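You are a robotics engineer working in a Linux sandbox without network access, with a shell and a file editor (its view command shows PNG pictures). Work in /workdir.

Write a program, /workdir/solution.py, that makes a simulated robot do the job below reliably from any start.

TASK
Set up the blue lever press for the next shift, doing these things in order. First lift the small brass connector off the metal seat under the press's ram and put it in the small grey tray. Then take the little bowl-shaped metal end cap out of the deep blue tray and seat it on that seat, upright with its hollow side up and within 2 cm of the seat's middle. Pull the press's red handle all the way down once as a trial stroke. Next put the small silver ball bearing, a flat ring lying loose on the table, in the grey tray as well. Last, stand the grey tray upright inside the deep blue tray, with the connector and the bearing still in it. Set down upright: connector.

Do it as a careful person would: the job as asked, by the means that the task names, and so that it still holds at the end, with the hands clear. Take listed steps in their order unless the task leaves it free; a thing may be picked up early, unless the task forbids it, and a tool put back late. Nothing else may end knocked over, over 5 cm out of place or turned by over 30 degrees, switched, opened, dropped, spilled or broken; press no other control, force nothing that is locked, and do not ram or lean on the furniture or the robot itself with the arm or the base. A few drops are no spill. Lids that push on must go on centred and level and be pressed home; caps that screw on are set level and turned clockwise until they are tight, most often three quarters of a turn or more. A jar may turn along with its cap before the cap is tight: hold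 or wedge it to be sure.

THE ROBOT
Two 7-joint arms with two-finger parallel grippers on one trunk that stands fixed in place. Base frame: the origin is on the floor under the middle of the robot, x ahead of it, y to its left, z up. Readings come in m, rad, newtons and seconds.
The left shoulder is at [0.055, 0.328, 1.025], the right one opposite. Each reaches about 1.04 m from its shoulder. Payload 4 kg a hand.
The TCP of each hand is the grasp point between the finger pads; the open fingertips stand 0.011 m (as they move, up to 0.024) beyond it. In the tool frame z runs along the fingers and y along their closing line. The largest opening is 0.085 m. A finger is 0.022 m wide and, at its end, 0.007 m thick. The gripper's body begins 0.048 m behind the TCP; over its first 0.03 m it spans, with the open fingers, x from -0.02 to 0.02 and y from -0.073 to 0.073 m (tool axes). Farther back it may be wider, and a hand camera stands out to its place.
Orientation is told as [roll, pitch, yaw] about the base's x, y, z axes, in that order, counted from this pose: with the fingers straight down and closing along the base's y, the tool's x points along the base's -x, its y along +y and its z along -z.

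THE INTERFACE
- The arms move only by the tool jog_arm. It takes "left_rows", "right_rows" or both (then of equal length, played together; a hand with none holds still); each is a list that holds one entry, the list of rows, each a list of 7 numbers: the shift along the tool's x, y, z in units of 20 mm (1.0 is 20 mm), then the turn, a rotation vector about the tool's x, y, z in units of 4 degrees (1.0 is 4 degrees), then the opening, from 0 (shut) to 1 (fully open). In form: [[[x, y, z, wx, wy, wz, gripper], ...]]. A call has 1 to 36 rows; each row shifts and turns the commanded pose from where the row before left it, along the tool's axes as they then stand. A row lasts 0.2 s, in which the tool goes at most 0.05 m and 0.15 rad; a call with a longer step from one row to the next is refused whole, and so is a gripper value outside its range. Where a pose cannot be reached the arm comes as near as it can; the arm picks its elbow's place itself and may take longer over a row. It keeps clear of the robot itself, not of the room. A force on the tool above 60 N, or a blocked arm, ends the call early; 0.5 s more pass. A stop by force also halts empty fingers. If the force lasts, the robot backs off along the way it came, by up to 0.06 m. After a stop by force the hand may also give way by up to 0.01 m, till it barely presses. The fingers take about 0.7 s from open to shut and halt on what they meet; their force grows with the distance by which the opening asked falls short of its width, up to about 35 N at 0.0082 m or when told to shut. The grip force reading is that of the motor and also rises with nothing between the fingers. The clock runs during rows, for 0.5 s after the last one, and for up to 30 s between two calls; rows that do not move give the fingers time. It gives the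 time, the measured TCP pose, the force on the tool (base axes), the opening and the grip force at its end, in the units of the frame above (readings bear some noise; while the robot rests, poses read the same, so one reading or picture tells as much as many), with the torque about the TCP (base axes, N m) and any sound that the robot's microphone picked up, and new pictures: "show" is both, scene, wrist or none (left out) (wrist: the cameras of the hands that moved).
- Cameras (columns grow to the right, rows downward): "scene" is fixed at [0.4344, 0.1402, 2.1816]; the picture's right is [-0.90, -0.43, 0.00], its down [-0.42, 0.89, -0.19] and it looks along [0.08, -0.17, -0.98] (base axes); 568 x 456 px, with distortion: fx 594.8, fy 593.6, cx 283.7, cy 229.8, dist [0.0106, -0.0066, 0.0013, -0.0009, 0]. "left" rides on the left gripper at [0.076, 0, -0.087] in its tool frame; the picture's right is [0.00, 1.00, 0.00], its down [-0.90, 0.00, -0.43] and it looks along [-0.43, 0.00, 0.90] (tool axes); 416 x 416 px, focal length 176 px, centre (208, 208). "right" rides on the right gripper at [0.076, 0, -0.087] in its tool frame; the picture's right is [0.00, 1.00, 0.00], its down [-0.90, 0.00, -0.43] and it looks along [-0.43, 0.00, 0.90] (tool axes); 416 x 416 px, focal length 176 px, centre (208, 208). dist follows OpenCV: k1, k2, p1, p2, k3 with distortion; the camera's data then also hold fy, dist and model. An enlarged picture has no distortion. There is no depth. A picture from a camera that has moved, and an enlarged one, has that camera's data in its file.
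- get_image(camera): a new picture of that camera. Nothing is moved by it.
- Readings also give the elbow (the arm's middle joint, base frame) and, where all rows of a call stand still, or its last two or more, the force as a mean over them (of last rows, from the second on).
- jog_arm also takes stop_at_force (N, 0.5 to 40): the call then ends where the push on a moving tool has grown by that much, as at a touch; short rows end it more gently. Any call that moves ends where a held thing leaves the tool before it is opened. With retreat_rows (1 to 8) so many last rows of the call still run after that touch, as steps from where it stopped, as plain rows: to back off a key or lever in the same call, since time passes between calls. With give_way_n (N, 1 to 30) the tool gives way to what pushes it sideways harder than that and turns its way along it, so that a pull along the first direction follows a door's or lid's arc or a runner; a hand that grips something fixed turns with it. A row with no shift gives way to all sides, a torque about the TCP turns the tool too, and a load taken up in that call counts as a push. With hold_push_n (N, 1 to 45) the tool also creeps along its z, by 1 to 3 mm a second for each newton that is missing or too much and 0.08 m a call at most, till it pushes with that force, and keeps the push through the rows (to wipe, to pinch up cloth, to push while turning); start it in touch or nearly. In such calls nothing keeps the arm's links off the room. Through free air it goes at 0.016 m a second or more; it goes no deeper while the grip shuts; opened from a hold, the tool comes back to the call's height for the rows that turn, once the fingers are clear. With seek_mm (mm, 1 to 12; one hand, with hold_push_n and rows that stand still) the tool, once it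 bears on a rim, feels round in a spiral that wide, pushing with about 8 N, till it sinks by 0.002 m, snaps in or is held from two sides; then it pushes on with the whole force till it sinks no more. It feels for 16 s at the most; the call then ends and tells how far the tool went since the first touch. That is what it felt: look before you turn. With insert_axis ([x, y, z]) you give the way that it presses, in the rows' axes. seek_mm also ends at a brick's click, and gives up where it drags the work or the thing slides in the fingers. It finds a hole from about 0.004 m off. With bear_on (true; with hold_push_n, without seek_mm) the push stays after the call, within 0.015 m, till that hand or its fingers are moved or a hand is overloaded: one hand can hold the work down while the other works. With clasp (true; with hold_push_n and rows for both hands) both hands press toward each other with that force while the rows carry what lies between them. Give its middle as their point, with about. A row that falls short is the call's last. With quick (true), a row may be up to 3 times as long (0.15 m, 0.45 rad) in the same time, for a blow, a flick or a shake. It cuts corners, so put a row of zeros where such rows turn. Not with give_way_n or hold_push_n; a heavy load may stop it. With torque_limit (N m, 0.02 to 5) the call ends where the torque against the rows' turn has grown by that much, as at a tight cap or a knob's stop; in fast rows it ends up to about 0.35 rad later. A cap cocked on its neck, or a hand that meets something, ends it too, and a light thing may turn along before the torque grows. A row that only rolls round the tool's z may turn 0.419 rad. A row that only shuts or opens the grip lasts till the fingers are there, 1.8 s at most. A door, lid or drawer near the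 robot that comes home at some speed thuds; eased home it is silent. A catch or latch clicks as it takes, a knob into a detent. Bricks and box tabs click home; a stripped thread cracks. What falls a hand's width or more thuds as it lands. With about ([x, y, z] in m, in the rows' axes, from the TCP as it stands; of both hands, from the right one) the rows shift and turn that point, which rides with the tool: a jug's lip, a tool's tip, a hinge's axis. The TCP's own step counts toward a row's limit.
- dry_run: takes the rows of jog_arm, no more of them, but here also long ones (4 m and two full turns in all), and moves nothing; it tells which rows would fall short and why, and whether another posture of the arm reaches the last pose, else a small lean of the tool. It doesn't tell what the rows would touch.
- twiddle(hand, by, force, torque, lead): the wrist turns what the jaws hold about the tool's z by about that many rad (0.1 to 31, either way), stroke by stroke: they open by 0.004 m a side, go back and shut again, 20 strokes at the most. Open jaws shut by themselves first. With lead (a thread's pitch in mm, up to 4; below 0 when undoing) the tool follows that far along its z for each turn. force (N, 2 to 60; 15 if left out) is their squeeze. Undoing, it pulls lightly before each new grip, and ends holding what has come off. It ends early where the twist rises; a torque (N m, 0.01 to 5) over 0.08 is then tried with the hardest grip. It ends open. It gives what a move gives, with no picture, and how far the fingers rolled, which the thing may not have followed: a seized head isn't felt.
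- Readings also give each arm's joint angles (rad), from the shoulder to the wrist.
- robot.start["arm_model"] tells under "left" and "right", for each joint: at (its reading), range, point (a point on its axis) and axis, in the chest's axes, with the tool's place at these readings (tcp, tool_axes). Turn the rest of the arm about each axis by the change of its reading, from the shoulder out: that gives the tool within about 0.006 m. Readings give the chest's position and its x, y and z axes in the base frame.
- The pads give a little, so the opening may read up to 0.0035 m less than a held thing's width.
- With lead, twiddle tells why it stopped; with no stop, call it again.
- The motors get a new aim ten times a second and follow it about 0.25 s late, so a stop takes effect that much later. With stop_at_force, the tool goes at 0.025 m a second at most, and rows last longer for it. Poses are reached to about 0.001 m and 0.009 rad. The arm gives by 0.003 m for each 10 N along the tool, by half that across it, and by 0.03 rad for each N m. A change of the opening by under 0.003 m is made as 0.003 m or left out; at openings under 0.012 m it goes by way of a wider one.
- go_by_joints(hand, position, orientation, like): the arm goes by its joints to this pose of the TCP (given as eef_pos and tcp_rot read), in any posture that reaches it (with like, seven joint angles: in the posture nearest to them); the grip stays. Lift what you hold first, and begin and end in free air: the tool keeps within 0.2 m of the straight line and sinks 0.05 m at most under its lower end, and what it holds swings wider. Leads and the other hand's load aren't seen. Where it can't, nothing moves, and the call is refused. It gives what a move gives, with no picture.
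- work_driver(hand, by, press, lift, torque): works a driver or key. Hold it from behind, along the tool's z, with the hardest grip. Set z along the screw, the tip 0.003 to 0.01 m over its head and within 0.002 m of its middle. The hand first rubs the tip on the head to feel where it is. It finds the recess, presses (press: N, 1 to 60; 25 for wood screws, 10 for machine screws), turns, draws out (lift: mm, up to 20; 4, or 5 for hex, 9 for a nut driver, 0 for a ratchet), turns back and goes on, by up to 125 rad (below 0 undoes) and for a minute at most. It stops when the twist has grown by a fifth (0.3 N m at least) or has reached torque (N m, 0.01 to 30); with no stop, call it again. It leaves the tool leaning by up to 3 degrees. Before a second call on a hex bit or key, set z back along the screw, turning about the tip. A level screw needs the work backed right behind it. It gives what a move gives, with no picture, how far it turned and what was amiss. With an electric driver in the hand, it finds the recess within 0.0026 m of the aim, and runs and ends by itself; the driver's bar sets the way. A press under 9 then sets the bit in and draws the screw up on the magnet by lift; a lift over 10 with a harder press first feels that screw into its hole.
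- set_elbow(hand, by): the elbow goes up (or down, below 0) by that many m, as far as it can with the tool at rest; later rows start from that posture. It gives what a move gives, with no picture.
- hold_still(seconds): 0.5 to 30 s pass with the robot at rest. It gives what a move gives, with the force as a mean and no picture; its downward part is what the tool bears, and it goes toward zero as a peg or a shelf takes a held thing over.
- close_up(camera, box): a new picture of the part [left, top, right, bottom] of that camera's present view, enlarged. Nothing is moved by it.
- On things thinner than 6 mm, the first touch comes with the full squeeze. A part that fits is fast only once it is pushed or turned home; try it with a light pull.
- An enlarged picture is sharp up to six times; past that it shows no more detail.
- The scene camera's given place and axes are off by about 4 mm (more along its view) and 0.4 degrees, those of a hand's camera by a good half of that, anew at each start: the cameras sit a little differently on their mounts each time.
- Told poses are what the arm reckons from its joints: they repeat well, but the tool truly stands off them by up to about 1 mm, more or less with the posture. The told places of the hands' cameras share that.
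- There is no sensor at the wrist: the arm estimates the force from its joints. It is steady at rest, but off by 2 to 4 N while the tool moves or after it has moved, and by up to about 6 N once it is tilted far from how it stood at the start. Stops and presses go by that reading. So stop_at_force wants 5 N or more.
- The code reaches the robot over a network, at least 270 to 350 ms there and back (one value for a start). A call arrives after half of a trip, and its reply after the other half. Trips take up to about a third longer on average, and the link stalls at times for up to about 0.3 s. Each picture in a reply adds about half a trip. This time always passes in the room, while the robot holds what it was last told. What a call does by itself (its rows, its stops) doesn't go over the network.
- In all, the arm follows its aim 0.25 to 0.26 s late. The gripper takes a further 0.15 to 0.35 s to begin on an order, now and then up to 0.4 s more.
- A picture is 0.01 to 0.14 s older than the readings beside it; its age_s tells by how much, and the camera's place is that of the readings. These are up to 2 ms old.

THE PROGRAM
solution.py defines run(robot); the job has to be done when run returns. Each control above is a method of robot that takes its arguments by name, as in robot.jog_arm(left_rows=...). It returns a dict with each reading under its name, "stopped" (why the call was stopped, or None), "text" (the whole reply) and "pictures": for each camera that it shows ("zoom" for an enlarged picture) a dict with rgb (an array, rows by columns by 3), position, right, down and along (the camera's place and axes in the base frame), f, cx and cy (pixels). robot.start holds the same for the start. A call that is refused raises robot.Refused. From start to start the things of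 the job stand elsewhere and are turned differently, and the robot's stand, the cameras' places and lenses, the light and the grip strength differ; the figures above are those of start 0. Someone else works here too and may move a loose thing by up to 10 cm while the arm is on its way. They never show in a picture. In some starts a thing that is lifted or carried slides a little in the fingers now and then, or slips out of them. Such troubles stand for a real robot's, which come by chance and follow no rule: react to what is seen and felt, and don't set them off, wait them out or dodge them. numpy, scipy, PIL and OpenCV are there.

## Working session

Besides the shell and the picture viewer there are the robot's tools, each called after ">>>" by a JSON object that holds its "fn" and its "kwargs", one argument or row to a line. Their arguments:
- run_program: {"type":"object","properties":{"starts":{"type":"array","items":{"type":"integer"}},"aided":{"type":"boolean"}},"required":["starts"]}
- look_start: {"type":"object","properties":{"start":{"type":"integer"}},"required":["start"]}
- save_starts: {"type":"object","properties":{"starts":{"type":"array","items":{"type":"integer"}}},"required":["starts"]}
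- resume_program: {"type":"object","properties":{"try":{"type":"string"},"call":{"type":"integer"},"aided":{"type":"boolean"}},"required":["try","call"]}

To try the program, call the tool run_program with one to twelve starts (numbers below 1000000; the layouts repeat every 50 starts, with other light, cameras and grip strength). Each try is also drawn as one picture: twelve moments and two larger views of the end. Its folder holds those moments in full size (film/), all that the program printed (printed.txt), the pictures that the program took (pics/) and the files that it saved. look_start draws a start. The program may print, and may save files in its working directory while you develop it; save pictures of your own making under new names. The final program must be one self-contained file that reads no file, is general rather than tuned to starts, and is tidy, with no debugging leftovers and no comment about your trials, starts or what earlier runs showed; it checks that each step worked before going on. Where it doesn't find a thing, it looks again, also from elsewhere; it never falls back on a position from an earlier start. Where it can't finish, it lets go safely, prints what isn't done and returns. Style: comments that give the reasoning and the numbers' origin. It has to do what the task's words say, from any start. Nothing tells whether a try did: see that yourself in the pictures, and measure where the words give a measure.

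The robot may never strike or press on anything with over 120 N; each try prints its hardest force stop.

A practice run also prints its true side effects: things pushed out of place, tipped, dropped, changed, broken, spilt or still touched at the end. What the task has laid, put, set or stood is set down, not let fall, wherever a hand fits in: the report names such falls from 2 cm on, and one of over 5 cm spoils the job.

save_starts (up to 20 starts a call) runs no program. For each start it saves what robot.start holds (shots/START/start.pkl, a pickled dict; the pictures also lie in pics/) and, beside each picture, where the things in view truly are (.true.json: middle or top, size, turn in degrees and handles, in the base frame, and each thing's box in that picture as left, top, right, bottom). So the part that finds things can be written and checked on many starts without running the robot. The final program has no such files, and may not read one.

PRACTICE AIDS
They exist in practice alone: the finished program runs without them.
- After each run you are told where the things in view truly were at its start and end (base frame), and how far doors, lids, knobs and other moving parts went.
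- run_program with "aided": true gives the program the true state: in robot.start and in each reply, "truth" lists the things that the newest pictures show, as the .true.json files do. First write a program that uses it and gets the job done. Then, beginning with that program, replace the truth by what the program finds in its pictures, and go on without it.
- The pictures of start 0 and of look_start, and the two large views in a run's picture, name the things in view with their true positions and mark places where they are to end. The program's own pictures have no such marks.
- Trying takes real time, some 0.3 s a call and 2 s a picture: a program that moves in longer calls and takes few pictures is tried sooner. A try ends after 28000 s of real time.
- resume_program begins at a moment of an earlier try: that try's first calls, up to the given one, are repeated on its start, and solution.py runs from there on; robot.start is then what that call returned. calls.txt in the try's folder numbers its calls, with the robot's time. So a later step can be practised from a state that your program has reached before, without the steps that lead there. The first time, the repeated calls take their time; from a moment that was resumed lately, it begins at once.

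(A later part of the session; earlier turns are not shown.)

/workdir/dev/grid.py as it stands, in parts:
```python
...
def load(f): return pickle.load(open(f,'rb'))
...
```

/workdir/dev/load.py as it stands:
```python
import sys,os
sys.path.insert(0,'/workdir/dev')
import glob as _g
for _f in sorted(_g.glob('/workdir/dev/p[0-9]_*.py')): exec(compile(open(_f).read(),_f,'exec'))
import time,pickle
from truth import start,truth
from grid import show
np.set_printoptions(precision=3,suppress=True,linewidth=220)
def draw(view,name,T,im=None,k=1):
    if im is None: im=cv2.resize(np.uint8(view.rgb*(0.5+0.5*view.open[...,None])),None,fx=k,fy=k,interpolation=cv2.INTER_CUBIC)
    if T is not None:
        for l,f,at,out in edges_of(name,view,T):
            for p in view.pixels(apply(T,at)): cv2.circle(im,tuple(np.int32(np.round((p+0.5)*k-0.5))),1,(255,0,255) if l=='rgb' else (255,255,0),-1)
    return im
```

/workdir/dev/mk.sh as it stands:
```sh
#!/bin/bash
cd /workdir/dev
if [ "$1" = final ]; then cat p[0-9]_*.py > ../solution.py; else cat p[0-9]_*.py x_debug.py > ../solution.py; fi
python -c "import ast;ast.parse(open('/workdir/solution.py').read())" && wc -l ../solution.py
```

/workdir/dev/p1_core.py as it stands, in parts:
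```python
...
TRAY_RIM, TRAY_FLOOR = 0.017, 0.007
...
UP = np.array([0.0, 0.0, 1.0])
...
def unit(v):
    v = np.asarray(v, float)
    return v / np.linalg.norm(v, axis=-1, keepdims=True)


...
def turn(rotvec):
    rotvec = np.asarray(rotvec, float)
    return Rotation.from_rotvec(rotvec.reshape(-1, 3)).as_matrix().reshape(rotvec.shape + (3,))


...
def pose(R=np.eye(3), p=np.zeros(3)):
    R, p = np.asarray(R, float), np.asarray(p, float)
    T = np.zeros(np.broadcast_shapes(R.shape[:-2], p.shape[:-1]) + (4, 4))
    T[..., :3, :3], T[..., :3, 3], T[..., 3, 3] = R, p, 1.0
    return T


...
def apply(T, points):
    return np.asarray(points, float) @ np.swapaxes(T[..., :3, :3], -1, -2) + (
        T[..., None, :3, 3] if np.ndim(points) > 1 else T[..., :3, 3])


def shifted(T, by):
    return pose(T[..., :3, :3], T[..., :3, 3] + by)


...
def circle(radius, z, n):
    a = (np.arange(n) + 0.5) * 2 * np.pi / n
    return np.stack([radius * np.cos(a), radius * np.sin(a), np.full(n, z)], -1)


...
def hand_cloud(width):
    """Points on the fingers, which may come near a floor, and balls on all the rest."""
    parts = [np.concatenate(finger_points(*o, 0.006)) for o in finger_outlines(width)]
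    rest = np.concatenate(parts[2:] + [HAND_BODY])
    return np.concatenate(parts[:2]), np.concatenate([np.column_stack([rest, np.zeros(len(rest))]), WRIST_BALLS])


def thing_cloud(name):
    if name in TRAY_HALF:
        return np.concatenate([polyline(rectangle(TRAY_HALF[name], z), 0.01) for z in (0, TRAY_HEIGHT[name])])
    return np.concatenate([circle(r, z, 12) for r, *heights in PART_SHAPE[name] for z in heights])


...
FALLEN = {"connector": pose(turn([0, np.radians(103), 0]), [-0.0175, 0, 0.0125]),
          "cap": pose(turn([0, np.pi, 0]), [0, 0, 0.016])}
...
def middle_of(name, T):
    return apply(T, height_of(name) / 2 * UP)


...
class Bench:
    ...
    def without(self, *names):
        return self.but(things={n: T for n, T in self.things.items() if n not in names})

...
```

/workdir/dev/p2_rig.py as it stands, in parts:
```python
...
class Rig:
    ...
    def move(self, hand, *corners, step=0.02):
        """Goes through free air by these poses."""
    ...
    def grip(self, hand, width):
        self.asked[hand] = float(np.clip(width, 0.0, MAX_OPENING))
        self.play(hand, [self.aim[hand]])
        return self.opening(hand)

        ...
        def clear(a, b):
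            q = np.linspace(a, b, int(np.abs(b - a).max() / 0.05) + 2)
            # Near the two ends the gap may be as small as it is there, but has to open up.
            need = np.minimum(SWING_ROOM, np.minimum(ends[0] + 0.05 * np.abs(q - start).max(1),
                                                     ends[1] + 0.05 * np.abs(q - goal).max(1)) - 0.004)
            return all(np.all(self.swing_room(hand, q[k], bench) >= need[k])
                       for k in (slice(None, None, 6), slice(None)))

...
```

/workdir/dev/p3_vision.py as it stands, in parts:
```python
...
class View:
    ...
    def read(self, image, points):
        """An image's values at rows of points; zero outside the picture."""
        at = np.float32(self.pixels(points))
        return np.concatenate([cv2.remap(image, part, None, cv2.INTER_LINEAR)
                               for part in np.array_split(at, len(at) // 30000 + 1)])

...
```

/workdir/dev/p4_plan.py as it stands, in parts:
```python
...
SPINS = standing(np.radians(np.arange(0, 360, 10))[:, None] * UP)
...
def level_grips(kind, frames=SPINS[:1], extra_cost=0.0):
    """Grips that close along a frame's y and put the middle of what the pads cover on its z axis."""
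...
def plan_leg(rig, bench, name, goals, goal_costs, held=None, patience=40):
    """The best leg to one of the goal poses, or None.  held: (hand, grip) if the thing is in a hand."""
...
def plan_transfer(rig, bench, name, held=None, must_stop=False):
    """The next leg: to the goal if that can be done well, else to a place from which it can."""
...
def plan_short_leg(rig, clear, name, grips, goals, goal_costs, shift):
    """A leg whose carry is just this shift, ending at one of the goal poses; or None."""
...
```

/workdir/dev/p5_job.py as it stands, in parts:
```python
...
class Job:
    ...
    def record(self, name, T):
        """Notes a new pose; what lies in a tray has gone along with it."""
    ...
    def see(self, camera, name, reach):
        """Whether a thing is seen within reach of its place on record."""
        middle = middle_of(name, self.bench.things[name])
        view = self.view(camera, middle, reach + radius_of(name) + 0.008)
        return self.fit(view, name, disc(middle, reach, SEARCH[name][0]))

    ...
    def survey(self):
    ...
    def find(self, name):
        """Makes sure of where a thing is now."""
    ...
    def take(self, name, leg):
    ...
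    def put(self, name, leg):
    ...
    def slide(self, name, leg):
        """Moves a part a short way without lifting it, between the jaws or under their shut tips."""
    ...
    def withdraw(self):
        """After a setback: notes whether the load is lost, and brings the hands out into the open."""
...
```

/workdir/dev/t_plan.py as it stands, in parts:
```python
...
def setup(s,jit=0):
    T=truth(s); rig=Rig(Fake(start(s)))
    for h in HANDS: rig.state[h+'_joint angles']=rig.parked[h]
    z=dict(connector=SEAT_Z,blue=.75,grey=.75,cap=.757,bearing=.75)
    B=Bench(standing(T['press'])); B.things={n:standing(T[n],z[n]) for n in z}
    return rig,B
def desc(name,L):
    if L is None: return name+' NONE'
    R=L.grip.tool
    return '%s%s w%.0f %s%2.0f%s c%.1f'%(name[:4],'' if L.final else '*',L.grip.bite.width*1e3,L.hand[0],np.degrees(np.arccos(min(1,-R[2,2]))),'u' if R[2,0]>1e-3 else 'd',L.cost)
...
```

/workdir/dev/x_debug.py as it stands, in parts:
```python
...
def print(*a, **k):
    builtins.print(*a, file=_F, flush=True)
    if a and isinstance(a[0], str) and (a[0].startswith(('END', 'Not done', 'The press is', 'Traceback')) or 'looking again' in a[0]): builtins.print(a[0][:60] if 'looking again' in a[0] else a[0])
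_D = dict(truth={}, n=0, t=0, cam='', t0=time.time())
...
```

```bash
cd /workdir; cut -c1-170 runs/030_start17/dbg.txt | head -40
```

```text
resumed 022_start17 240
#241 t568 [3s] find bearing
   #242 t568 see bearing   scenez s0.73 v1.00 [ 0.7645 -0.1218  0.75  ] err  -1.5   2.2 dz 0
#242 t568 [9s] take bearing w22 left lean 55u cost 9.8 final False
   #250 t592 see bearing   leftz  s0.75 v0.96 [ 0.7656 -0.1227  0.75  ] err  -0.4   1.3 dz 0
   #253 t598 see bearing   leftz  s0.78 v0.96 [ 0.7657 -0.1229  0.75  ] err  -0.3   1.1 dz 0
   #254 t601 jog_arm left [0.752, -0.1102, 0.7825] F [0.1, -0.9, 2.5] op 0.0417 
   #255 t603 jog_arm left [0.7524, -0.1102, 0.7735] F [0.3, 0.6, 1.7] op 0.0417 
   #256 t605 jog_arm left [0.7563, -0.1136, 0.773] F [-1.1, 1.5, 0.7] op 0.0417 
   #257 shut: 0.0213 [-5.6  2.9  3.5]
#258 t609 [70s] put bearing w22 left lean 55u cost 9.8 final False
   #262 t619 jog_arm left [0.6083, -0.115, 0.7829] F [0.2, 0.9, 2.6] op 0.0213 
   #263 t622 jog_arm left [0.6085, -0.1156, 0.773] F [-0.9, 2.3, 7.9] op 0.0213 
   #267 t629 see bearing   leftz  s0.72 v1.00 [ 0.6073 -0.1303  0.75  ] err   0.3   0.7 dz 0
#267 t629 [108s] take bearing w22 left lean 10u cost 2.7 final True
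   #273 t640 see bearing   leftz  s0.72 v1.00 [ 0.6067 -0.1307  0.75  ] err  -0.3   0.3 dz 0
   #276 t645 see bearing   leftz  s0.73 v1.00 [ 0.6069 -0.1307  0.75  ] err  -0.1   0.3 dz 0
   #277 t648 jog_arm left [0.6064, -0.1307, 0.7861] F [-1.0, 0.1, -0.6] op 0.0423 
   #278 t650 jog_arm left [0.6067, -0.1306, 0.7757] F [-1.0, -0.3, 0.6] op 0.0423 
   #279 shut: 0.0213 [-0.9  0.7  0.3]
#280 t654 [148s] put bearing w22 left lean 10u cost 2.7 final True
   #283 t660 see grey      leftz  s0.70 v0.78 [0.7195 0.1575 0.75  ] err  -1.5   0.5 yaw -0.5 dz 0
   #285 t666 jog_arm left [0.6867, 0.1895, 0.7928] F [-0.2, 0.8, 0.2] op 0.0213 
   #286 t669 jog_arm left [0.6868, 0.1894, 0.7843] F [-1.3, 1.0, 5.3] op 0.0213 
   #290 t675 see bearing   leftz  s0.66 v1.00 [0.6863 0.1887 0.757 ] err  -0.7   0.7 dz 0
#290 t675 [192s] take grey w17 left lean 0d cost 3.1 final True
   #300 t694 see grey      leftz  s0.67 v0.91 [0.7207 0.1573 0.75  ] err  -0.3   0.3 yaw -0.6 dz 0
   #303 t700 see grey      leftz  s0.62 v0.79 [0.7201 0.1574 0.75  ] err  -0.9   0.4 yaw -0.6 dz 0
   #304 t703 jog_arm left [0.6658, 0.2118, 0.8169] F [-0.1, 0.2, -0.4] op 0.0364 
   #305 t704 jog_arm left [0.6655, 0.212, 0.8068] F [-1.4, 0.9, 0.7] op 0.0364 
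   #306 shut: 0.0171 [-0.3  1.2  1.7]
#307 t708 [243s] put grey w17 left lean 0d cost 3.1 final True
   #310 t715 see blue      leftz  s0.76 v0.44 [ 0.4438 -0.0157  0.75  ] err  -0.2   0.3 yaw 0.5 dz 0
   #311 t715 see grey      leftz  s0.53 v0.46 [ 0.4354 -0.0334  0.8877] err  -0.6  -0.4 yaw 0.5 dz 1
   in hand: slid [ 0.7079 -2.2953 -2.0021] err [-1.1774 -0.0803 -1.2552] tilt 0
   #313 t724 jog_arm left [0.4613, 0.0364, 0.8278] F [0.2, 1.2, 0.3] op 0.0171 
   #314 t727 jog_arm left [0.4615, 0.0356, 0.8202] F [-0.5, 2.4, 0.2] op 0.0168 stopped in row 9 (left hand): the force on the tool changed by as much as was asked; the c
   #315 t729 jog_arm left [0.4615, 0.0357, 0.8202] F [-0.3, -0.1, -1.8] op 0.0168 stopped in row 3 (left hand): the force on the tool changed by as much as was asked; the
   #319 t735 see grey      leftz  s0.63 v0.94 [ 0.4378 -0.0375  0.757 ] err  -1.2   0.5 yaw -0.7 dz 0
   #320 t735 see connector leftz  s0.45 v1.00 [ 0.4386 -0.0381  0.764 ] err  -0.4  -0.1 dz 0
```

```bash
cd /workdir/dev; cat > hook0.py <<'E'
def _exp(job):
    rig = job.rig
    job.survey(); job.find('cap'); job.find('bearing'); job.doubted.clear()
    def where(n, tray):
        t = _D['truth'].get(n); return t and (apply(np.linalg.inv(job.bench.things[tray]), t['centre']), t['tilt'])
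    def drag_to(name, target, leads):
        B = job.bench; clear = B.without(name); T = B.things[name]
        top = np.array([*apply(T, 0.005 * UP)[:2], apply(T, thing_cloud(name))[:, 2].max()])
        full = (target - top) * [1, 1, 0]
        for share in (1, 0.9, 0.8, 0.7, 0.6):
            shift = full * share
            goals = (pose(B.press[:3, :3], top + shift + np.outer(leads, unit(full)))[:, None] @ SPINS).reshape(-1, 4, 4)
            leg = plan_short_leg(rig, clear, name, level_grips('fingertip'), goals, 0.0, shift)
            if leg: print('STAGE drag', name, share); job.slide(name, leg); job.find(name); job.doubted.discard(name); return
        print('STAGE no drag', name)
    try:
        B = job.bench; G = B.things['grey']
        goals = (G @ pose(p=[0, 0, TRAY_FLOOR]) @ SPINS[::18] @ FALLEN['connector'])
        goals = (goals[:, None] @ SPINS).reshape(-1, 4, 4)
        leg = plan_leg(rig, B, 'connector', goals, 0.0)
        print('STAGE lay', leg and leg.cost)
        leg = leg._replace(final=False)
        job.take('connector', leg); job.put('connector', leg); job.find('connector'); job.doubted.discard('connector')
        print('STAGE', where('connector', 'grey'))
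        G = job.bench.things['grey']; T = job.bench.things['connector']
        sx = -np.sign(T[:3, 2] @ G[:3, 0])
        drag_to('connector', apply(G, [sx * 0.061, 0.036, 0]), np.array([0.0, -0.002]))
        print('STAGE', where('connector', 'grey'))
    except Exception as e:
        print('STAGE failed', traceback.format_exc()); job.withdraw()
    try:
        G = job.bench.things['blue']
        drag_to('cap', apply(G, [0.088, -0.053, 0]), np.array([-0.014, -0.018]))
        print('STAGE', where('cap', 'blue'))
    except Exception as e:
        print('STAGE failed', traceback.format_exc()); job.withdraw()
_exp(job)
job.done = (lambda d: lambda step: True if step in ('stroke', 'bearing', 'grey') else d(step))(job.done)
E
./mk.sh
```

```text
2099 ../solution.py
```

>>> {"fn": "run_program", "kwargs": {
  "starts": [4,10,12,16,0,26],
  "aided": true
}}

```text
start 4: the program ran to its end; ended at 142 s after 55 calls; force stops 0; side effects: none; picture: runs/031_start4/film.png
truly, at the start (base frame, m): hose connector middle [0.82, -0.212, 0.828], turned -45.0 degrees; ball bearing tray inside top [0.674, 0.291, 0.757], turned 4.0 degrees; end cap middle [0.479, 0.035, 0.765], turned 20.0 degrees; lever press nest top [0.82, -0.212, 0.81], turned -135.0 degrees; lever press handle middle [0.776, -0.224, 1.313], turned to -0.0 degrees (shut 0.0, open 80.0); ball bearing middle [0.646, -0.088, 0.753], turned 130.0 degrees; ball bearing tray middle [0.674, 0.291, 0.772], turned 4.0 degrees; end cap tray inside top [0.47, 0.062, 0.757], turned 22.0 degrees; end cap tray middle [0.47, 0.062, 0.805], turned 22.0 degrees
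truly, at the end (base frame, m): hose connector middle [0.82, -0.212, 0.828], turned -45.0 degrees; ball bearing tray inside top [0.674, 0.291, 0.757], turned 4.0 degrees; end cap middle [0.57, 0.046, 0.765], turned 18.0 degrees; lever press nest top [0.82, -0.212, 0.81], turned -135.0 degrees; lever press handle middle [0.776, -0.224, 1.313], turned to -0.0 degrees (shut 0.0, open 80.0); ball bearing middle [0.646, -0.088, 0.753], turned 130.0 degrees; ball bearing tray middle [0.674, 0.291, 0.772], turned 4.0 degrees; end cap tray inside top [0.47, 0.062, 0.757], turned 22.0 degrees
truly, parts that move: lever press handle turns from 0 (shut) to 80 (open) degrees: -0 at the start, -0 to -0 on the way, -0 at the end; lever press ram slides from 0 (shut) to 80 (open) mm: -0 at the start, -0 to -0 on the way, -0 at the end
Traceback (most recent call last):
  File "solution.py", line 2096, in run
    try: _run(_Spy(robot))
         ~~~~^^^^^^^^^^^^^
  File "solution.py", line 1971, in run
    job.work()
    ~~~~~~~~^^
  File "solution.py", line 1942, in work
    if self.advance():
       ~~~~~~~~~~~~^^
  File "solution.py", line 2067, in _a
    pickle.dump(st, open('state_%03d.pkl' % _D['n'], 'wb'))
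    ~~~~~~~~~~~^^^^^^^^^^^^^^^^^^^^^^^^^^^^^^^^^^^^^^^^^^^^
AttributeError: Can't get local object '<lambda>.<locals>.<lambda>'

END #55 t138 [305s]

start 10: the program ran to its end; ended at 140 s after 50 calls; force stops 0; side effects: none; picture: runs/031_start10/film.png
truly, at the start (base frame, m): hose connector middle [0.832, -0.205, 0.828], turned 163.0 degrees; ball bearing tray inside top [0.804, 0.09, 0.757], turned 151.0 degrees; end cap middle [0.311, -0.039, 0.765], turned -139.0 degrees; lever press nest top [0.82, -0.212, 0.81], turned -135.0 degrees; lever press handle middle [0.776, -0.224, 1.313], turned to -0.0 degrees (shut 0.0, open 80.0); ball bearing middle [0.653, -0.062, 0.753], turned 104.0 degrees; ball bearing tray middle [0.804, 0.09, 0.772], turned 151.0 degrees; end cap tray inside top [0.33, -0.061, 0.757], turned -137.0 degrees; end cap tray middle [0.33, -0.061, 0.805], turned -137.0 degrees
truly, at the end (base frame, m): hose connector middle [0.832, -0.205, 0.828], turned 163.0 degrees; ball bearing tray inside top [0.804, 0.09, 0.757], turned 151.0 degrees; end cap middle [0.39, -0.038, 0.765], turned -139.0 degrees; lever press nest top [0.82, -0.212, 0.81], turned -135.0 degrees; lever press handle middle [0.776, -0.224, 1.313], turned to -0.0 degrees (shut 0.0, open 80.0); ball bearing middle [0.653, -0.062, 0.753], turned 104.0 degrees; ball bearing tray middle [0.804, 0.09, 0.772], turned 151.0 degrees; end cap tray inside top [0.33, -0.061, 0.757], turned -137.0 degrees
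truly, parts that move: lever press handle turns from 0 (shut) to 80 (open) degrees: -0 at the start, -0 to -0 on the way, -0 at the end; lever press ram slides from 0 (shut) to 80 (open) mm: -0 at the start, -0 to -0 on the way, -0 at the end
Traceback (most recent call last):
  File "solution.py", line 2096, in run
    try: _run(_Spy(robot))
         ~~~~^^^^^^^^^^^^^
  File "solution.py", line 1971, in run
    job.work()
    ~~~~~~~~^^
  File "solution.py", line 1942, in work
    if self.advance():
       ~~~~~~~~~~~~^^
  File "solution.py", line 2067, in _a
    pickle.dump(st, open('state_%03d.pkl' % _D['n'], 'wb'))
    ~~~~~~~~~~~^^^^^^^^^^^^^^^^^^^^^^^^^^^^^^^^^^^^^^^^^^^^
AttributeError: Can't get local object '<lambda>.<locals>.<lambda>'

END #50 t136 [320s]

start 12: the program ran to its end; ended at 140 s after 53 calls; force stops 0; side effects: none; picture: runs/031_start12/film.png
truly, at the start (base frame, m): hose connector middle [0.82, -0.212, 0.828], turned -45.0 degrees; ball bearing tray inside top [0.617, 0.217, 0.757], turned 166.0 degrees; end cap middle [0.481, -0.075, 0.765], turned 45.0 degrees; lever press nest top [0.82, -0.212, 0.81], turned -135.0 degrees; lever press handle middle [0.776, -0.224, 1.313], turned to -0.0 degrees (shut 0.0, open 80.0); ball bearing middle [0.784, 0.07, 0.753], turned 92.0 degrees; ball bearing tray middle [0.617, 0.217, 0.772], turned 166.0 degrees; end cap tray inside top [0.462, -0.054, 0.757], turned 47.0 degrees; end cap tray middle [0.462, -0.054, 0.805], turned 47.0 degrees
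truly, at the end (base frame, m): hose connector middle [0.82, -0.212, 0.828], turned -45.0 degrees; ball bearing tray inside top [0.617, 0.217, 0.757], turned 166.0 degrees; end cap middle [0.561, -0.026, 0.765], turned 46.0 degrees; lever press nest top [0.82, -0.212, 0.81], turned -135.0 degrees; lever press handle middle [0.776, -0.224, 1.313], turned to -0.0 degrees (shut 0.0, open 80.0); ball bearing middle [0.784, 0.07, 0.753], turned 92.0 degrees; ball bearing tray middle [0.617, 0.217, 0.772], turned 166.0 degrees; end cap tray inside top [0.462, -0.054, 0.757], turned 47.0 degrees
truly, parts that move: lever press handle turns from 0 (shut) to 80 (open) degrees: -0 at the start, -0 to -0 on the way, -0 at the end; lever press ram slides from 0 (shut) to 80 (open) mm: -0 at the start, -0 to -0 on the way, -0 at the end
Traceback (most recent call last):
  File "solution.py", line 2096, in run
    try: _run(_Spy(robot))
         ~~~~^^^^^^^^^^^^^
  File "solution.py", line 1971, in run
    job.work()
    ~~~~~~~~^^
  File "solution.py", line 1942, in work
    if self.advance():
       ~~~~~~~~~~~~^^
  File "solution.py", line 2067, in _a
    pickle.dump(st, open('state_%03d.pkl' % _D['n'], 'wb'))
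    ~~~~~~~~~~~^^^^^^^^^^^^^^^^^^^^^^^^^^^^^^^^^^^^^^^^^^^^
AttributeError: Can't get local object '<lambda>.<locals>.<lambda>'

END #53 t136 [308s]

start 16: the program ran to its end; ended at 140 s after 53 calls; force stops 0; side effects: none; picture: runs/031_start16/film.png
truly, at the start (base frame, m): hose connector middle [0.82, -0.212, 0.828], turned -45.0 degrees; ball bearing tray inside top [0.724, 0.091, 0.757], turned 100.0 degrees; end cap middle [0.312, -0.08, 0.765], turned -80.0 degrees; lever press nest top [0.82, -0.212, 0.81], turned -135.0 degrees; lever press handle middle [0.776, -0.224, 1.313], turned to -0.0 degrees (shut 0.0, open 80.0); ball bearing middle [0.62, -0.132, 0.753], turned -24.0 degrees; ball bearing tray middle [0.724, 0.091, 0.772], turned 100.0 degrees; end cap tray inside top [0.34, -0.076, 0.757], turned -78.0 degrees; end cap tray middle [0.34, -0.076, 0.805], turned -78.0 degrees
truly, at the end (base frame, m): hose connector middle [0.82, -0.212, 0.828], turned -45.0 degrees; ball bearing tray inside top [0.724, 0.091, 0.757], turned 100.0 degrees; end cap middle [0.341, -0.025, 0.765], turned -80.0 degrees; lever press nest top [0.82, -0.212, 0.81], turned -135.0 degrees; lever press handle middle [0.776, -0.224, 1.313], turned to -0.0 degrees (shut 0.0, open 80.0); ball bearing middle [0.62, -0.132, 0.753], turned -24.0 degrees; ball bearing tray middle [0.724, 0.091, 0.772], turned 100.0 degrees; end cap tray inside top [0.34, -0.076, 0.757], turned -78.0 degrees
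truly, parts that move: lever press handle turns from 0 (shut) to 80 (open) degrees: -0 at the start, -0 to -0 on the way, -0 at the end; lever press ram slides from 0 (shut) to 80 (open) mm: -0 at the start, -0 to -0 on the way, -0 at the end
Traceback (most recent call last):
  File "solution.py", line 2096, in run
    try: _run(_Spy(robot))
         ~~~~^^^^^^^^^^^^^
  File "solution.py", line 1971, in run
    job.work()
    ~~~~~~~~^^
  File "solution.py", line 1942, in work
    if self.advance():
       ~~~~~~~~~~~~^^
  File "solution.py", line 2067, in _a
    pickle.dump(st, open('state_%03d.pkl' % _D['n'], 'wb'))
    ~~~~~~~~~~~^^^^^^^^^^^^^^^^^^^^^^^^^^^^^^^^^^^^^^^^^^^^
AttributeError: Can't get local object '<lambda>.<locals>.<lambda>'

END #53 t137 [320s]

start 0: the program ran to its end; ended at 151 s after 56 calls; force stops 0; side effects: none; picture: runs/031_start0/film.png
truly, at the start (base frame, m): hose connector middle [0.888, -0.017, 0.828], turned 18.0 degrees; ball bearing tray inside top [0.617, 0.227, 0.757], turned 17.0 degrees; end cap middle [0.513, -0.244, 0.765], turned 92.0 degrees; lever press nest top [0.88, -0.02, 0.81], turned -90.0 degrees; lever press handle middle [0.857, -0.06, 1.313], turned to -0.0 degrees (shut 0.0, open 80.0); ball bearing middle [0.55, 0.1, 0.753], turned 9.0 degrees; ball bearing tray middle [0.617, 0.227, 0.772], turned 17.0 degrees; end cap tray inside top [0.485, -0.244, 0.757], turned 94.0 degrees; end cap tray middle [0.485, -0.244, 0.805], turned 94.0 degrees
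truly, at the end (base frame, m): hose connector middle [0.888, -0.017, 0.828], turned 18.0 degrees; ball bearing tray inside top [0.617, 0.227, 0.757], turned 17.0 degrees; end cap middle [0.532, -0.156, 0.765], turned 92.0 degrees; lever press nest top [0.88, -0.02, 0.81], turned -90.0 degrees; lever press handle middle [0.857, -0.06, 1.313], turned to -0.0 degrees (shut 0.0, open 80.0); ball bearing middle [0.55, 0.1, 0.753], turned 9.0 degrees; ball bearing tray middle [0.617, 0.227, 0.772], turned 17.0 degrees; end cap tray inside top [0.485, -0.244, 0.757], turned 94.0 degrees
truly, parts that move: lever press handle turns from 0 (shut) to 80 (open) degrees: -0 at the start, -0 to -0 on the way, -0 at the end; lever press ram slides from 0 (shut) to 80 (open) mm: -0 at the start, -0 to -0 on the way, -0 at the end
Traceback (most recent call last):
  File "solution.py", line 2096, in run
    try: _run(_Spy(robot))
         ~~~~^^^^^^^^^^^^^
  File "solution.py", line 1971, in run
    job.work()
    ~~~~~~~~^^
  File "solution.py", line 1942, in work
    if self.advance():
       ~~~~~~~~~~~~^^
  File "solution.py", line 2067, in _a
    pickle.dump(st, open('state_%03d.pkl' % _D['n'], 'wb'))
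    ~~~~~~~~~~~^^^^^^^^^^^^^^^^^^^^^^^^^^^^^^^^^^^^^^^^^^^^
AttributeError: Can't get local object '<lambda>.<locals>.<lambda>'

END #56 t148 [327s]

start 26: the program ran to its end; ended at 162 s after 64 calls; force stops 0; side effects: none; picture: runs/031_start26/film.png
truly, at the start (base frame, m): hose connector middle [0.82, -0.283, 0.828], turned -45.0 degrees; ball bearing tray inside top [0.716, 0.103, 0.757], turned 60.0 degrees; end cap middle [0.366, -0.126, 0.765], turned 25.0 degrees; lever press nest top [0.82, -0.283, 0.81], turned -135.0 degrees; lever press handle middle [0.776, -0.294, 1.313], turned to -0.0 degrees (shut 0.0, open 80.0); ball bearing middle [0.62, -0.039, 0.753], turned -169.0 degrees; ball bearing tray middle [0.716, 0.103, 0.772], turned 60.0 degrees; end cap tray inside top [0.354, -0.1, 0.757], turned 28.0 degrees; end cap tray middle [0.354, -0.1, 0.805], turned 28.0 degrees
truly, at the end (base frame, m): hose connector middle [0.82, -0.283, 0.828], turned -45.0 degrees; ball bearing tray inside top [0.716, 0.103, 0.757], turned 60.0 degrees; end cap middle [0.453, -0.104, 0.765], turned 26.0 degrees; lever press nest top [0.82, -0.283, 0.81], turned -135.0 degrees; lever press handle middle [0.776, -0.294, 1.313], turned to -0.0 degrees (shut 0.0, open 80.0); ball bearing middle [0.62, -0.039, 0.753], turned -169.0 degrees; ball bearing tray middle [0.716, 0.103, 0.772], turned 60.0 degrees; end cap tray inside top [0.354, -0.1, 0.757], turned 28.0 degrees
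truly, parts that move: lever press handle turns from 0 (shut) to 80 (open) degrees: -0 at the start, -0 to -0 on the way, -0 at the end; lever press ram slides from 0 (shut) to 80 (open) mm: -0 at the start, -0 to -0 on the way, -0 at the end
Traceback (most recent call last):
  File "solution.py", line 2096, in run
    try: _run(_Spy(robot))
         ~~~~^^^^^^^^^^^^^
  File "solution.py", line 1971, in run
    job.work()
    ~~~~~~~~^^
  File "solution.py", line 1942, in work
    if self.advance():
       ~~~~~~~~~~~~^^
  File "solution.py", line 2067, in _a
    pickle.dump(st, open('state_%03d.pkl' % _D['n'], 'wb'))
    ~~~~~~~~~~~^^^^^^^^^^^^^^^^^^^^^^^^^^^^^^^^^^^^^^^^^^^^
AttributeError: Can't get local object '<lambda>.<locals>.<lambda>'

END #64 t158 [350s]
```

```bash
cd /workdir/dev; grep -h STAGE ../runs/031_*/dbg.txt | cut -c1-150 | head -30; python - <<'E'
s=open('hook0.py').read()
s=s.replace("pose(p=[0, 0, TRAY_FLOOR])","pose(p=[0, 0, TRAY_FLOOR + lift])").replace("    try:\n        B = job.bench; G","    try:\n        lift = 0.012\n        B = job.bench; G")
s=s.replace("        leg = plan_leg(rig, B, 'connector', goals, 0.0)\n","""        clear = B.without('connector')
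        _tc = thing_cloud
        globals()['thing_cloud'] = lambda n: np.concatenate([_tc(n), [[0.03, 0, 0.02]]]) if n == 'connector' else _tc(n)
        leg = plan_leg(rig, B, 'connector', goals, 0.0)
        globals()['thing_cloud'] = _tc
""")
s=s[:s.index("job.done =")]+"Job.done = (lambda d: lambda self, step: True if step in ('stroke', 'bearing', 'grey') else d(self, step))(Job.done)\nHOME_ = None\n"
open('hook0.py','w').write(s)
E
cat > t_stage.py <<'E'
from t_plan import *
for s in (4,10,12,16,0,26):
    rig,B=setup(s); G=B.things['grey']
    goals=(G @ pose(p=[0,0,TRAY_FLOOR+0.012]) @ SPINS[::18] @ FALLEN['connector']); goals=(goals[:,None]@SPINS).reshape(-1,4,4)
    import load
    _tc=load.thing_cloud
    load.thing_cloud=lambda n: np.concatenate([_tc(n),circle(0.02,0.02,12)]) if n=='connector' else _tc(n)
    B.things['connector']=pose(B.press[:3,:3],B.things['connector'][:3,3])
    L=plan_leg(rig,B,'connector',goals,0.0); load.thing_cloud=_tc
    print(s,desc('connector',L),flush=True)
E
python t_stage.py
```

```text
STAGE lay None
STAGE failed Traceback (most recent call last):
STAGE drag cap 1
STAGE (array([ 0.086 , -0.0521,  0.015 ]), 0)
STAGE lay None
STAGE failed Traceback (most recent call last):
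STAGE drag cap 0.7
STAGE (array([ 0.059 , -0.0281,  0.015 ]), 0)
STAGE lay None
STAGE failed Traceback (most recent call last):
STAGE drag cap 1
STAGE (array([ 0.0867, -0.0553,  0.015 ]), 0)
STAGE lay None
STAGE failed Traceback (most recent call last):
STAGE drag cap 0.7
STAGE (array([ 0.0462, -0.0136,  0.015 ]), 0)
STAGE lay None
STAGE failed Traceback (most recent call last):
STAGE drag cap 1
STAGE (array([ 0.0863, -0.05  ,  0.015 ]), 0)
STAGE lay None
STAGE failed Traceback (most recent call last):
STAGE drag cap 1
STAGE (array([ 0.0866, -0.0578,  0.015 ]), 0)
4 connector NONE
10 connector NONE
12 connector NONE
16 connector NONE
0 connector NONE
26 connector NONE
```

```bash
cd /workdir/dev; python - <<'E'
s=open('hook0.py').read()
a=s.index("        lift = 0.012"); b=s.index("        print('STAGE', where('connector', 'grey'))")
s=s[:a]+"""        B = job.bench; G = B.things['grey']
        leg = plan_transfer(rig, B, 'connector'); hand = leg.hand
        job.take('connector', leg); rig.move(hand, *leg.carry[1:-2], step=0.015)
        tool = rig.aim[hand]; y = tool[:3, 1]
        R = min((turn(s * np.radians(68) * y) @ tool[:3, :3] for s in (1, -1)), key=lambda R: R[2, 2])
        new = pose(R); Tn = new @ np.linalg.inv(leg.grip.tool)
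        low = min(apply(Tn, thing_cloud('connector'))[:, 2].min(), apply(new, hand_cloud(0.011)[0])[:, 2].min())
        new = shifted(new, apply(G, [0, 0, TRAY_FLOOR + 0.003]) - [*middle_of('connector', Tn)[:2], low])
        rig.move(hand, shifted(tool, 0.05 * UP), shifted(new, 0.10 * UP), new, step=0.012)
        rig.grip(hand, 0.045); job.held = None; rig.move(hand, shifted(new, 0.12 * UP))
        job.record('connector', G @ pose(p=TRAY_FLOOR * UP)); job.see(hand, 'connector', 0.04)
"""+s[b:]
s=s.replace("sx = -np.sign(T[:3, 2] @ G[:3, 0])","sx = -np.sign(T[:3, 2] @ G[:3, 0]); sy = -np.sign(T[:3, 2] @ G[:3, 1])").replace("[sx * 0.061, 0.036, 0]","[sx * 0.061, sy * 0.037, 0]")
open('hook0.py','w').write(s)
E
./mk.sh
```

```text
2099 ../solution.py
```

>>> {"fn": "run_program", "kwargs": {
  "starts": [4,12,0,26],
  "aided": true
}}

```text
start 4: the program ran to its end; ended at 750 s after 346 calls; force stops 0; side effects: none; picture: runs/032_start4/film.png
truly, at the start (base frame, m): hose connector middle [0.82, -0.212, 0.828], turned -45.0 degrees; ball bearing tray inside top [0.674, 0.291, 0.757], turned 4.0 degrees; end cap middle [0.479, 0.035, 0.765], turned 20.0 degrees; lever press nest top [0.82, -0.212, 0.81], turned -135.0 degrees; lever press handle middle [0.776, -0.224, 1.313], turned to -0.0 degrees (shut 0.0, open 80.0); ball bearing middle [0.646, -0.088, 0.753], turned 130.0 degrees; ball bearing tray middle [0.674, 0.291, 0.772], turned 4.0 degrees; end cap tray inside top [0.47, 0.062, 0.757], turned 22.0 degrees; end cap tray middle [0.47, 0.062, 0.805], turned 22.0 degrees
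truly, at the end (base frame, m): hose connector middle [0.681, 0.299, 0.775], turned 177.0 degrees; ball bearing tray inside top [0.679, 0.3, 0.757], turned 7.0 degrees; end cap middle [0.823, -0.213, 0.818], turned 10.0 degrees; lever press nest top [0.82, -0.212, 0.81], turned -135.0 degrees; lever press handle middle [0.776, -0.224, 1.313], turned to -0.0 degrees (shut 0.0, open 80.0); ball bearing middle [0.646, -0.088, 0.753], turned 130.0 degrees; ball bearing tray middle [0.679, 0.3, 0.772], turned 7.0 degrees; end cap tray inside top [0.47, 0.062, 0.757], turned 22.0 degrees
truly, parts that move: lever press handle turns from 0 (shut) to 80 (open) degrees: -0 at the start, -0 to -0 on the way, -0 at the end; lever press ram slides from 0 (shut) to 80 (open) mm: -0 at the start, -0 to -0 on the way, -0 at the end
the right hand was stopped: stopped in row 2 (right hand): t
The press is set up.
END #346 t740 [1496s]

start 12: the program ran to its end; ended at 871 s after 466 calls; force stops 0; side effects: connector tipped; connector on the floor; connector was dropped, not set down; picture: runs/032_start12/film.png
truly, at the start (base frame, m): hose connector middle [0.82, -0.212, 0.828], turned -45.0 degrees; ball bearing tray inside top [0.617, 0.217, 0.757], turned 166.0 degrees; end cap middle [0.481, -0.075, 0.765], turned 45.0 degrees; lever press nest top [0.82, -0.212, 0.81], turned -135.0 degrees; lever press handle middle [0.776, -0.224, 1.313], turned to -0.0 degrees (shut 0.0, open 80.0); ball bearing middle [0.784, 0.07, 0.753], turned 92.0 degrees; ball bearing tray middle [0.617, 0.217, 0.772], turned 166.0 degrees; end cap tray inside top [0.462, -0.054, 0.757], turned 47.0 degrees; end cap tray middle [0.462, -0.054, 0.805], turned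 47.0 degrees
truly, at the end (base frame, m): hose connector middle [0.284, -0.356, 0.009], turned -149.0 degrees; ball bearing tray inside top [0.617, 0.217, 0.757], turned 166.0 degrees; end cap middle [0.562, -0.025, 0.765], turned 46.0 degrees; lever press nest top [0.82, -0.212, 0.81], turned -135.0 degrees; lever press handle middle [0.776, -0.224, 1.313], turned to -0.0 degrees (shut 0.0, open 80.0); ball bearing middle [0.784, 0.07, 0.753], turned 92.0 degrees; ball bearing tray middle [0.617, 0.217, 0.772], turned 166.0 degrees; end cap tray inside top [0.462, -0.054, 0.757], turned 47.0 degrees
truly, parts that move: lever press handle turns from 0 (shut) to 80 (open) degrees: -0 at the start, -0 to -0 on the way, -0 at the end; lever press ram slides from 0 (shut) to 80 (open) mm: -0 at the start, -0 to -0 on the way, -0 at the end
the connector is not where it was; looking again
the connector was not found; looking again
the connector was not found; looking again
the connector was not found; looking again
the connector was not found; looking again
the connector was not found; looking again
the connector was not found; looking again
Not done, or not confirmed: the connector stands in the grey tray; the cap is on the seat
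END #465 t871 [1900s]

start 0: the program ran to its end; ended at 749 s after 327 calls; force stops 0; side effects: none; picture: runs/032_start0/film.png
truly, at the start (base frame, m): hose connector middle [0.888, -0.017, 0.828], turned 18.0 degrees; ball bearing tray inside top [0.617, 0.227, 0.757], turned 17.0 degrees; end cap middle [0.513, -0.244, 0.765], turned 92.0 degrees; lever press nest top [0.88, -0.02, 0.81], turned -90.0 degrees; lever press handle middle [0.857, -0.06, 1.313], turned to -0.0 degrees (shut 0.0, open 80.0); ball bearing middle [0.55, 0.1, 0.753], turned 9.0 degrees; ball bearing tray middle [0.617, 0.227, 0.772], turned 17.0 degrees; end cap tray inside top [0.485, -0.244, 0.757], turned 94.0 degrees; end cap tray middle [0.485, -0.244, 0.805], turned 94.0 degrees
truly, at the end (base frame, m): hose connector middle [0.62, 0.229, 0.775], turned 83.0 degrees; ball bearing tray inside top [0.62, 0.23, 0.757], turned 16.0 degrees; end cap middle [0.88, -0.02, 0.818], turned 81.0 degrees; lever press nest top [0.88, -0.02, 0.81], turned -90.0 degrees; lever press handle middle [0.857, -0.06, 1.313], turned to -0.0 degrees (shut 0.0, open 80.0); ball bearing middle [0.55, 0.1, 0.753], turned 9.0 degrees; ball bearing tray middle [0.62, 0.23, 0.772], turned 16.0 degrees; end cap tray inside top [0.485, -0.244, 0.757], turned 94.0 degrees
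truly, parts that move: lever press handle turns from 0 (shut) to 80 (open) degrees: -0 at the start, -0 to -0 on the way, -0 at the end; lever press ram slides from 0 (shut) to 80 (open) mm: -0 at the start, -0 to -0 on the way, -0 at the end
The press is set up.
END #327 t744 [1560s]

start 26: the program ran to its end; ended at 888 s after 433 calls; force stops 0; side effects: connector tipped; connector on the floor; connector was dropped, not set down; picture: runs/032_start26/film.png
truly, at the start (base frame, m): hose connector middle [0.82, -0.283, 0.828], turned -45.0 degrees; ball bearing tray inside top [0.716, 0.103, 0.757], turned 60.0 degrees; end cap middle [0.366, -0.126, 0.765], turned 25.0 degrees; lever press nest top [0.82, -0.283, 0.81], turned -135.0 degrees; lever press handle middle [0.776, -0.294, 1.313], turned to -0.0 degrees (shut 0.0, open 80.0); ball bearing middle [0.62, -0.039, 0.753], turned -169.0 degrees; ball bearing tray middle [0.716, 0.103, 0.772], turned 60.0 degrees; end cap tray inside top [0.354, -0.1, 0.757], turned 28.0 degrees; end cap tray middle [0.354, -0.1, 0.805], turned 28.0 degrees
truly, at the end (base frame, m): hose connector middle [0.123, -1.008, 0.009], turned 102.0 degrees; ball bearing tray inside top [0.716, 0.103, 0.757], turned 60.0 degrees; end cap middle [0.453, -0.104, 0.765], turned 26.0 degrees; lever press nest top [0.82, -0.283, 0.81], turned -135.0 degrees; lever press handle middle [0.776, -0.294, 1.313], turned to -0.0 degrees (shut 0.0, open 80.0); ball bearing middle [0.62, -0.039, 0.753], turned -169.0 degrees; ball bearing tray middle [0.716, 0.103, 0.772], turned 60.0 degrees; end cap tray inside top [0.354, -0.1, 0.757], turned 28.0 degrees
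truly, parts that move: lever press handle turns from 0 (shut) to 80 (open) degrees: -0 at the start, -0 to -0 on the way, -0 at the end; lever press ram slides from 0 (shut) to 80 (open) mm: -0 at the start, -0 to -0 on the way, -0 at the end
the connector is not where it was; looking again
the connector was not found; looking again
the connector was not found; looking again
the connector was not found; looking again
the connector was not found; looking again
the connector was not found; looking again
the connector was not found; looking again
Not done, or not confirmed: the connector stands in the grey tray; the cap is on the seat
END #432 t888 [1973s]
```

```bash
cd /workdir; for s in 12 26; do echo == $s; grep -v -E "see (grey|blue|seat|press)" runs/032_start$s/dbg.txt | cut -c1-190 | awk '/STAGE \(/{c++} c>=2' | grep -v -E " s0\.[012]" | head -42; done
```

```text
== 12
== 26
```

```bash
cd /workdir; for s in 4 0; do echo == $s; grep -E "STAGE|^#|looking" runs/032_start$s/dbg.txt | grep -v -E " put | find | hunt " | cut -c1-130; done
```

```text
== 4
#9 t11 [64s] peek [ 0.8233 -0.2076  0.81  ]
#24 t57 [124s] take connector w11 left lean 60u cost 3.2 final True
STAGE (array([-0.0106, -0.007 ,  0.016 ]), 104)
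STAGE drag connector 1
#49 t118 [210s] slide connector w0 left lean 50u cost 2.0 final False
STAGE (array([ 0.0013, -0.0229,  0.016 ]), 104)
STAGE drag cap 1
#79 t177 [306s] slide cap w0 right lean 30u cost 1.4 final False
STAGE (array([ 0.0848, -0.0568,  0.015 ]), 0)
#110 t252 [452s] take connector w23 left lean 113u cost 4.9 final False
#132 t301 [556s] take connector w11 right lean 48d cost 2.1 final False
#158 t358 [691s] take connector w11 left lean 10u cost 0.3 final True
#185 t421 [850s] slide cap w0 right lean 45u cost 2.0 final False
#208 t477 [980s] take cap w48 left lean 30u cost 5.5 final False
#238 t548 [1137s] take cap w48 right lean 55u cost 2.6 final True
#278 t631 [1323s] slide cap w38 right lean 55u cost 0.6 final False
#301 t674 [1382s] slide cap w38 right lean 55u cost 0.6 final False
#317 t698 [1420s] slide cap w38 right lean 55u cost 0.6 final False
the right hand was stopped: stopped in row 2 (right hand): the held thing left the tool; the commanded pose is now the measured on
#328 t718 [1447s] withdraw 
#346 t740 [1496s] withdraw 
== 0
#9 t11 [69s] peek [ 0.8905 -0.0217  0.81  ]
#24 t60 [132s] take connector w11 left lean 60u cost 2.7 final True
STAGE (array([-0.0063, -0.0039,  0.016 ]), 103)
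STAGE drag connector 1
#50 t123 [220s] slide connector w0 left lean 50u cost 1.9 final False
STAGE (array([0.0594, 0.0184, 0.016 ]), 103)
STAGE drag cap 1
#80 t185 [322s] slide cap w0 right lean 30u cost 2.0 final False
STAGE (array([ 0.0906, -0.0496,  0.015 ]), 0)
#112 t266 [482s] slide connector w0 left lean 55u cost 1.8 final False
#132 t311 [581s] slide connector w0 left lean 0d cost 0.1 final False
#154 t357 [689s] take connector w11 left lean 103d cost 4.3 final False
#175 t400 [794s] take connector w11 right lean 48d cost 1.2 final False
#209 t481 [989s] take connector w11 left lean 0d cost 0.3 final True
#240 t554 [1168s] slide cap w0 right lean 50u cost 2.5 final False
#270 t626 [1334s] take cap w48 right lean 30u cost 5.4 final False
#291 t674 [1426s] take cap w48 right lean 55u cost 2.3 final True
#327 t744 [1560s] withdraw 
```

```bash
cd /workdir; for s in 12 26; do echo == $s; grep -v -E "see (grey|blue|seat|press)" runs/032_start$s/dbg.txt | cut -c1-230 | grep -v -E " s0\.[012]" | sed -n 8,42p; done
```

```text
== 12
   #20 t59 see cap       scenez s0.70 v1.00 [ 0.4814 -0.0729  0.757 ] err   0.4   2.1 dz 0
   #20 t59 see cap       scenez s0.54 v1.00 [ 0.481  -0.0729  0.773 ] err   0.0   2.1 (fallen model) dz 16
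   #21 t59 see cap       scenez s0.71 v1.00 [ 0.4814 -0.0725  0.757 ] err   0.4   2.5 dz 0
   #21 t59 see cap       scenez s0.50 v1.00 [ 0.481  -0.0729  0.773 ] err   0.0   2.1 (fallen model) dz 16
#21 t59 [125s] find bearing
#21 t59 [125s] hunt bearing
   #23 t59 see bearing   scenez s0.73 v1.00 [0.7846 0.0716 0.75  ] err   0.6   1.6 dz 0
   #24 t59 see bearing   scenez s0.72 v1.00 [0.7846 0.0716 0.75  ] err   0.6   1.6 dz 0
#24 t59 [132s] take connector w11 right lean 55u cost 2.6 final True
   #31 t80 see connector rightz s0.64 v1.00 [ 0.821  -0.2129  0.81  ] err   1.0  -0.9 dz 0
   #34 t86 see connector rightz s0.65 v1.00 [ 0.8205 -0.2127  0.81  ] err   0.5  -0.7 dz 0
   #35 t89 jog_arm right [0.8137, -0.2123, 0.8556] F [1.5, -1.1, 2.2] op 0.0324 
   #36 t90 jog_arm right [0.8133, -0.2124, 0.8457] F [1.8, -0.9, 3.7] op 0.0324 
   #37 shut: 0.0117 [ 1.8 -0.9  3.8]
   #41 t108 jog_arm right [0.6216, 0.2317, 0.8952] F [1.5, -0.2, -0.9] op 0.0117 right hand out of reach, approached as far as the arm can: row 20 (row 20: joint 4 at its end (1 is at the shoulder); short by 0.001 m and 0.052 rad)
STAGE failed Traceback (most recent call last):
  File "<string>", line 25, in _exp
  File "solution.py", line 508, in move
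    raise Setback(f"the {hand} hand was stopped: {why}")
<run_path>.Setback: the right hand was stopped: out of reach

#41 t108 [195s] withdraw 
STAGE drag cap 1
#41 t108 [196s] slide cap w0 left lean 30u cost 1.5 final False
   #52 t137 see cap       leftz  s0.73 v1.00 [ 0.4816 -0.0729  0.757 ] err   0.6   2.1 dz 0
   #53 shut: 0.0000 [-0.4  2.9 -1.6]
   #55 t143 see cap       leftz  s0.72 v0.52 [ 0.4816 -0.0735  0.757 ] err   0.6   1.5 dz 0
   #56 t147 jog_arm left [0.4634, -0.0829, 0.8119] F [-0.1, 1.8, 0.6] op 0.0 
   #57 t149 jog_arm left [0.4634, -0.0832, 0.8018] F [0.5, 2.1, 0.4] op 0.0 
   #58 t151 jog_arm left [0.463, -0.0833, 0.7992] F [-0.5, 1.9, 1.6] op 0.0 stopped in row 7 (left hand): the force on the tool changed by as much as was asked; the commanded pose now lies on the row's line, as far along as th
   #59 t153 jog_arm left [0.4631, -0.0834, 0.7992] F [-0.4, 0.8, 1.2] op 0.0 stopped in row 5 (left hand): the force on the tool changed by as much as was asked; the commanded pose now lies on the row's line, as far along as th
   #61 t162 jog_arm left [0.5254, -0.0462, 0.7992] F [-0.9, 1.9, 3.7] op 0.0 
   #62 t165 jog_arm left [0.5443, -0.0348, 0.7993] F [-0.3, 2.4, 2.2] op 0.0 
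   #63 shut: 0.0000 [-0.3  2.5  2.1]
   #66 t171 see cap       leftz  s0.55 v0.98 [ 0.562  -0.0236  0.757 ] err  -0.0   1.4 dz 0
== 26
   #31 t75 see cap       scenez s0.65 v1.00 [ 0.366 -0.126  0.757] err  -0.0   0.0 dz 0
   #32 t75 see cap       scenez s0.65 v1.00 [ 0.366  -0.1259  0.757 ] err  -0.0   0.1 dz 0
#32 t75 [145s] find bearing
#32 t75 [145s] hunt bearing
   #34 t75 see bearing   scenez s0.73 v1.00 [ 0.6187 -0.04    0.75  ] err  -1.3  -1.0 dz 0
   #35 t75 see bearing   scenez s0.73 v1.00 [ 0.6187 -0.0399  0.75  ] err  -1.3  -0.9 dz 0
#35 t75 [152s] take connector w11 right lean 60u cost 3.2 final True
   #43 t102 see connector rightz s0.54 v1.00 [ 0.8194 -0.2822  0.81  ] err  -0.6   0.8 dz 0
   #43 t102 see connector rightz s0.33 v1.00 [ 0.8127 -0.2757  0.8225] err  -7.3   7.3 (fallen model) dz 12
   #46 t107 see connector rightz s0.61 v1.00 [ 0.8195 -0.2821  0.81  ] err  -0.5   0.9 dz 0
   #47 t111 jog_arm right [0.8147, -0.2769, 0.8532] F [-0.7, -0.2, 3.2] op 0.0323 
   #48 t112 jog_arm right [0.8146, -0.277, 0.8436] F [-3.1, 0.2, 3.3] op 0.0319 
   #49 shut: 0.0118 [-3.5  0.1  3.6]
   #52 t130 jog_arm right [0.7341, 0.0811, 0.838] F [1.6, 2.0, -0.5] op 0.0118 right hand out of reach, approached as far as the arm can: row 36 (row 36: joint 4 at its end (1 is at the shoulder); short by 0.012 m and 0.0 rad)
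STAGE failed Traceback (most recent call last):
  File "<string>", line 25, in _exp
  File "solution.py", line 508, in move
    raise Setback(f"the {hand} hand was stopped: {why}")
<run_path>.Setback: the right hand was stopped: out of reach

#52 t130 [224s] withdraw 
STAGE drag cap 1
#52 t130 [225s] slide cap w0 left lean 30u cost 1.3 final False
   #64 t163 see cap       leftz  s0.69 v1.00 [ 0.3668 -0.1265  0.757 ] err   0.8  -0.5 dz 0
   #65 shut: 0.0000 [ 1.2  0.9 -1.4]
   #67 t170 see cap       leftz  s0.69 v0.55 [ 0.3665 -0.1269  0.757 ] err   0.5  -0.9 dz 0
   #68 t174 jog_arm left [0.3454, -0.1296, 0.8111] F [0.8, 1.8, -0.7] op 0.0 
   #69 t175 jog_arm left [0.3462, -0.1294, 0.8011] F [0.1, 1.2, -0.5] op 0.0 
   #70 t178 jog_arm left [0.3462, -0.1295, 0.7991] F [0.3, 2.3, 0.1] op 0.0 stopped in row 8 (left hand): the force on the tool changed by as much as was asked; the commanded pose now lies on the row's line, as far along as th
   #71 t180 jog_arm left [0.3464, -0.1296, 0.7991] F [0.1, 1.9, 0.2] op 0.0 stopped in row 5 (left hand): the force on the tool changed by as much as was asked; the commanded pose now lies on the row's line, as far along as th
   #73 t189 jog_arm left [0.4125, -0.1154, 0.7988] F [-2.0, 0.9, 5.9] op 0.0 
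   #74 t192 jog_arm left [0.4339, -0.1104, 0.799] F [-0.1, 1.6, 5.2] op 0.0 
   #75 shut: 0.0000 [0.  1.7 5.1]
   #79 t199 see cap       leftz  s0.56 v1.00 [ 0.4543 -0.1056  0.757 ] err   1.3  -1.6 dz 0
#79 t199 [360s] find cap
```

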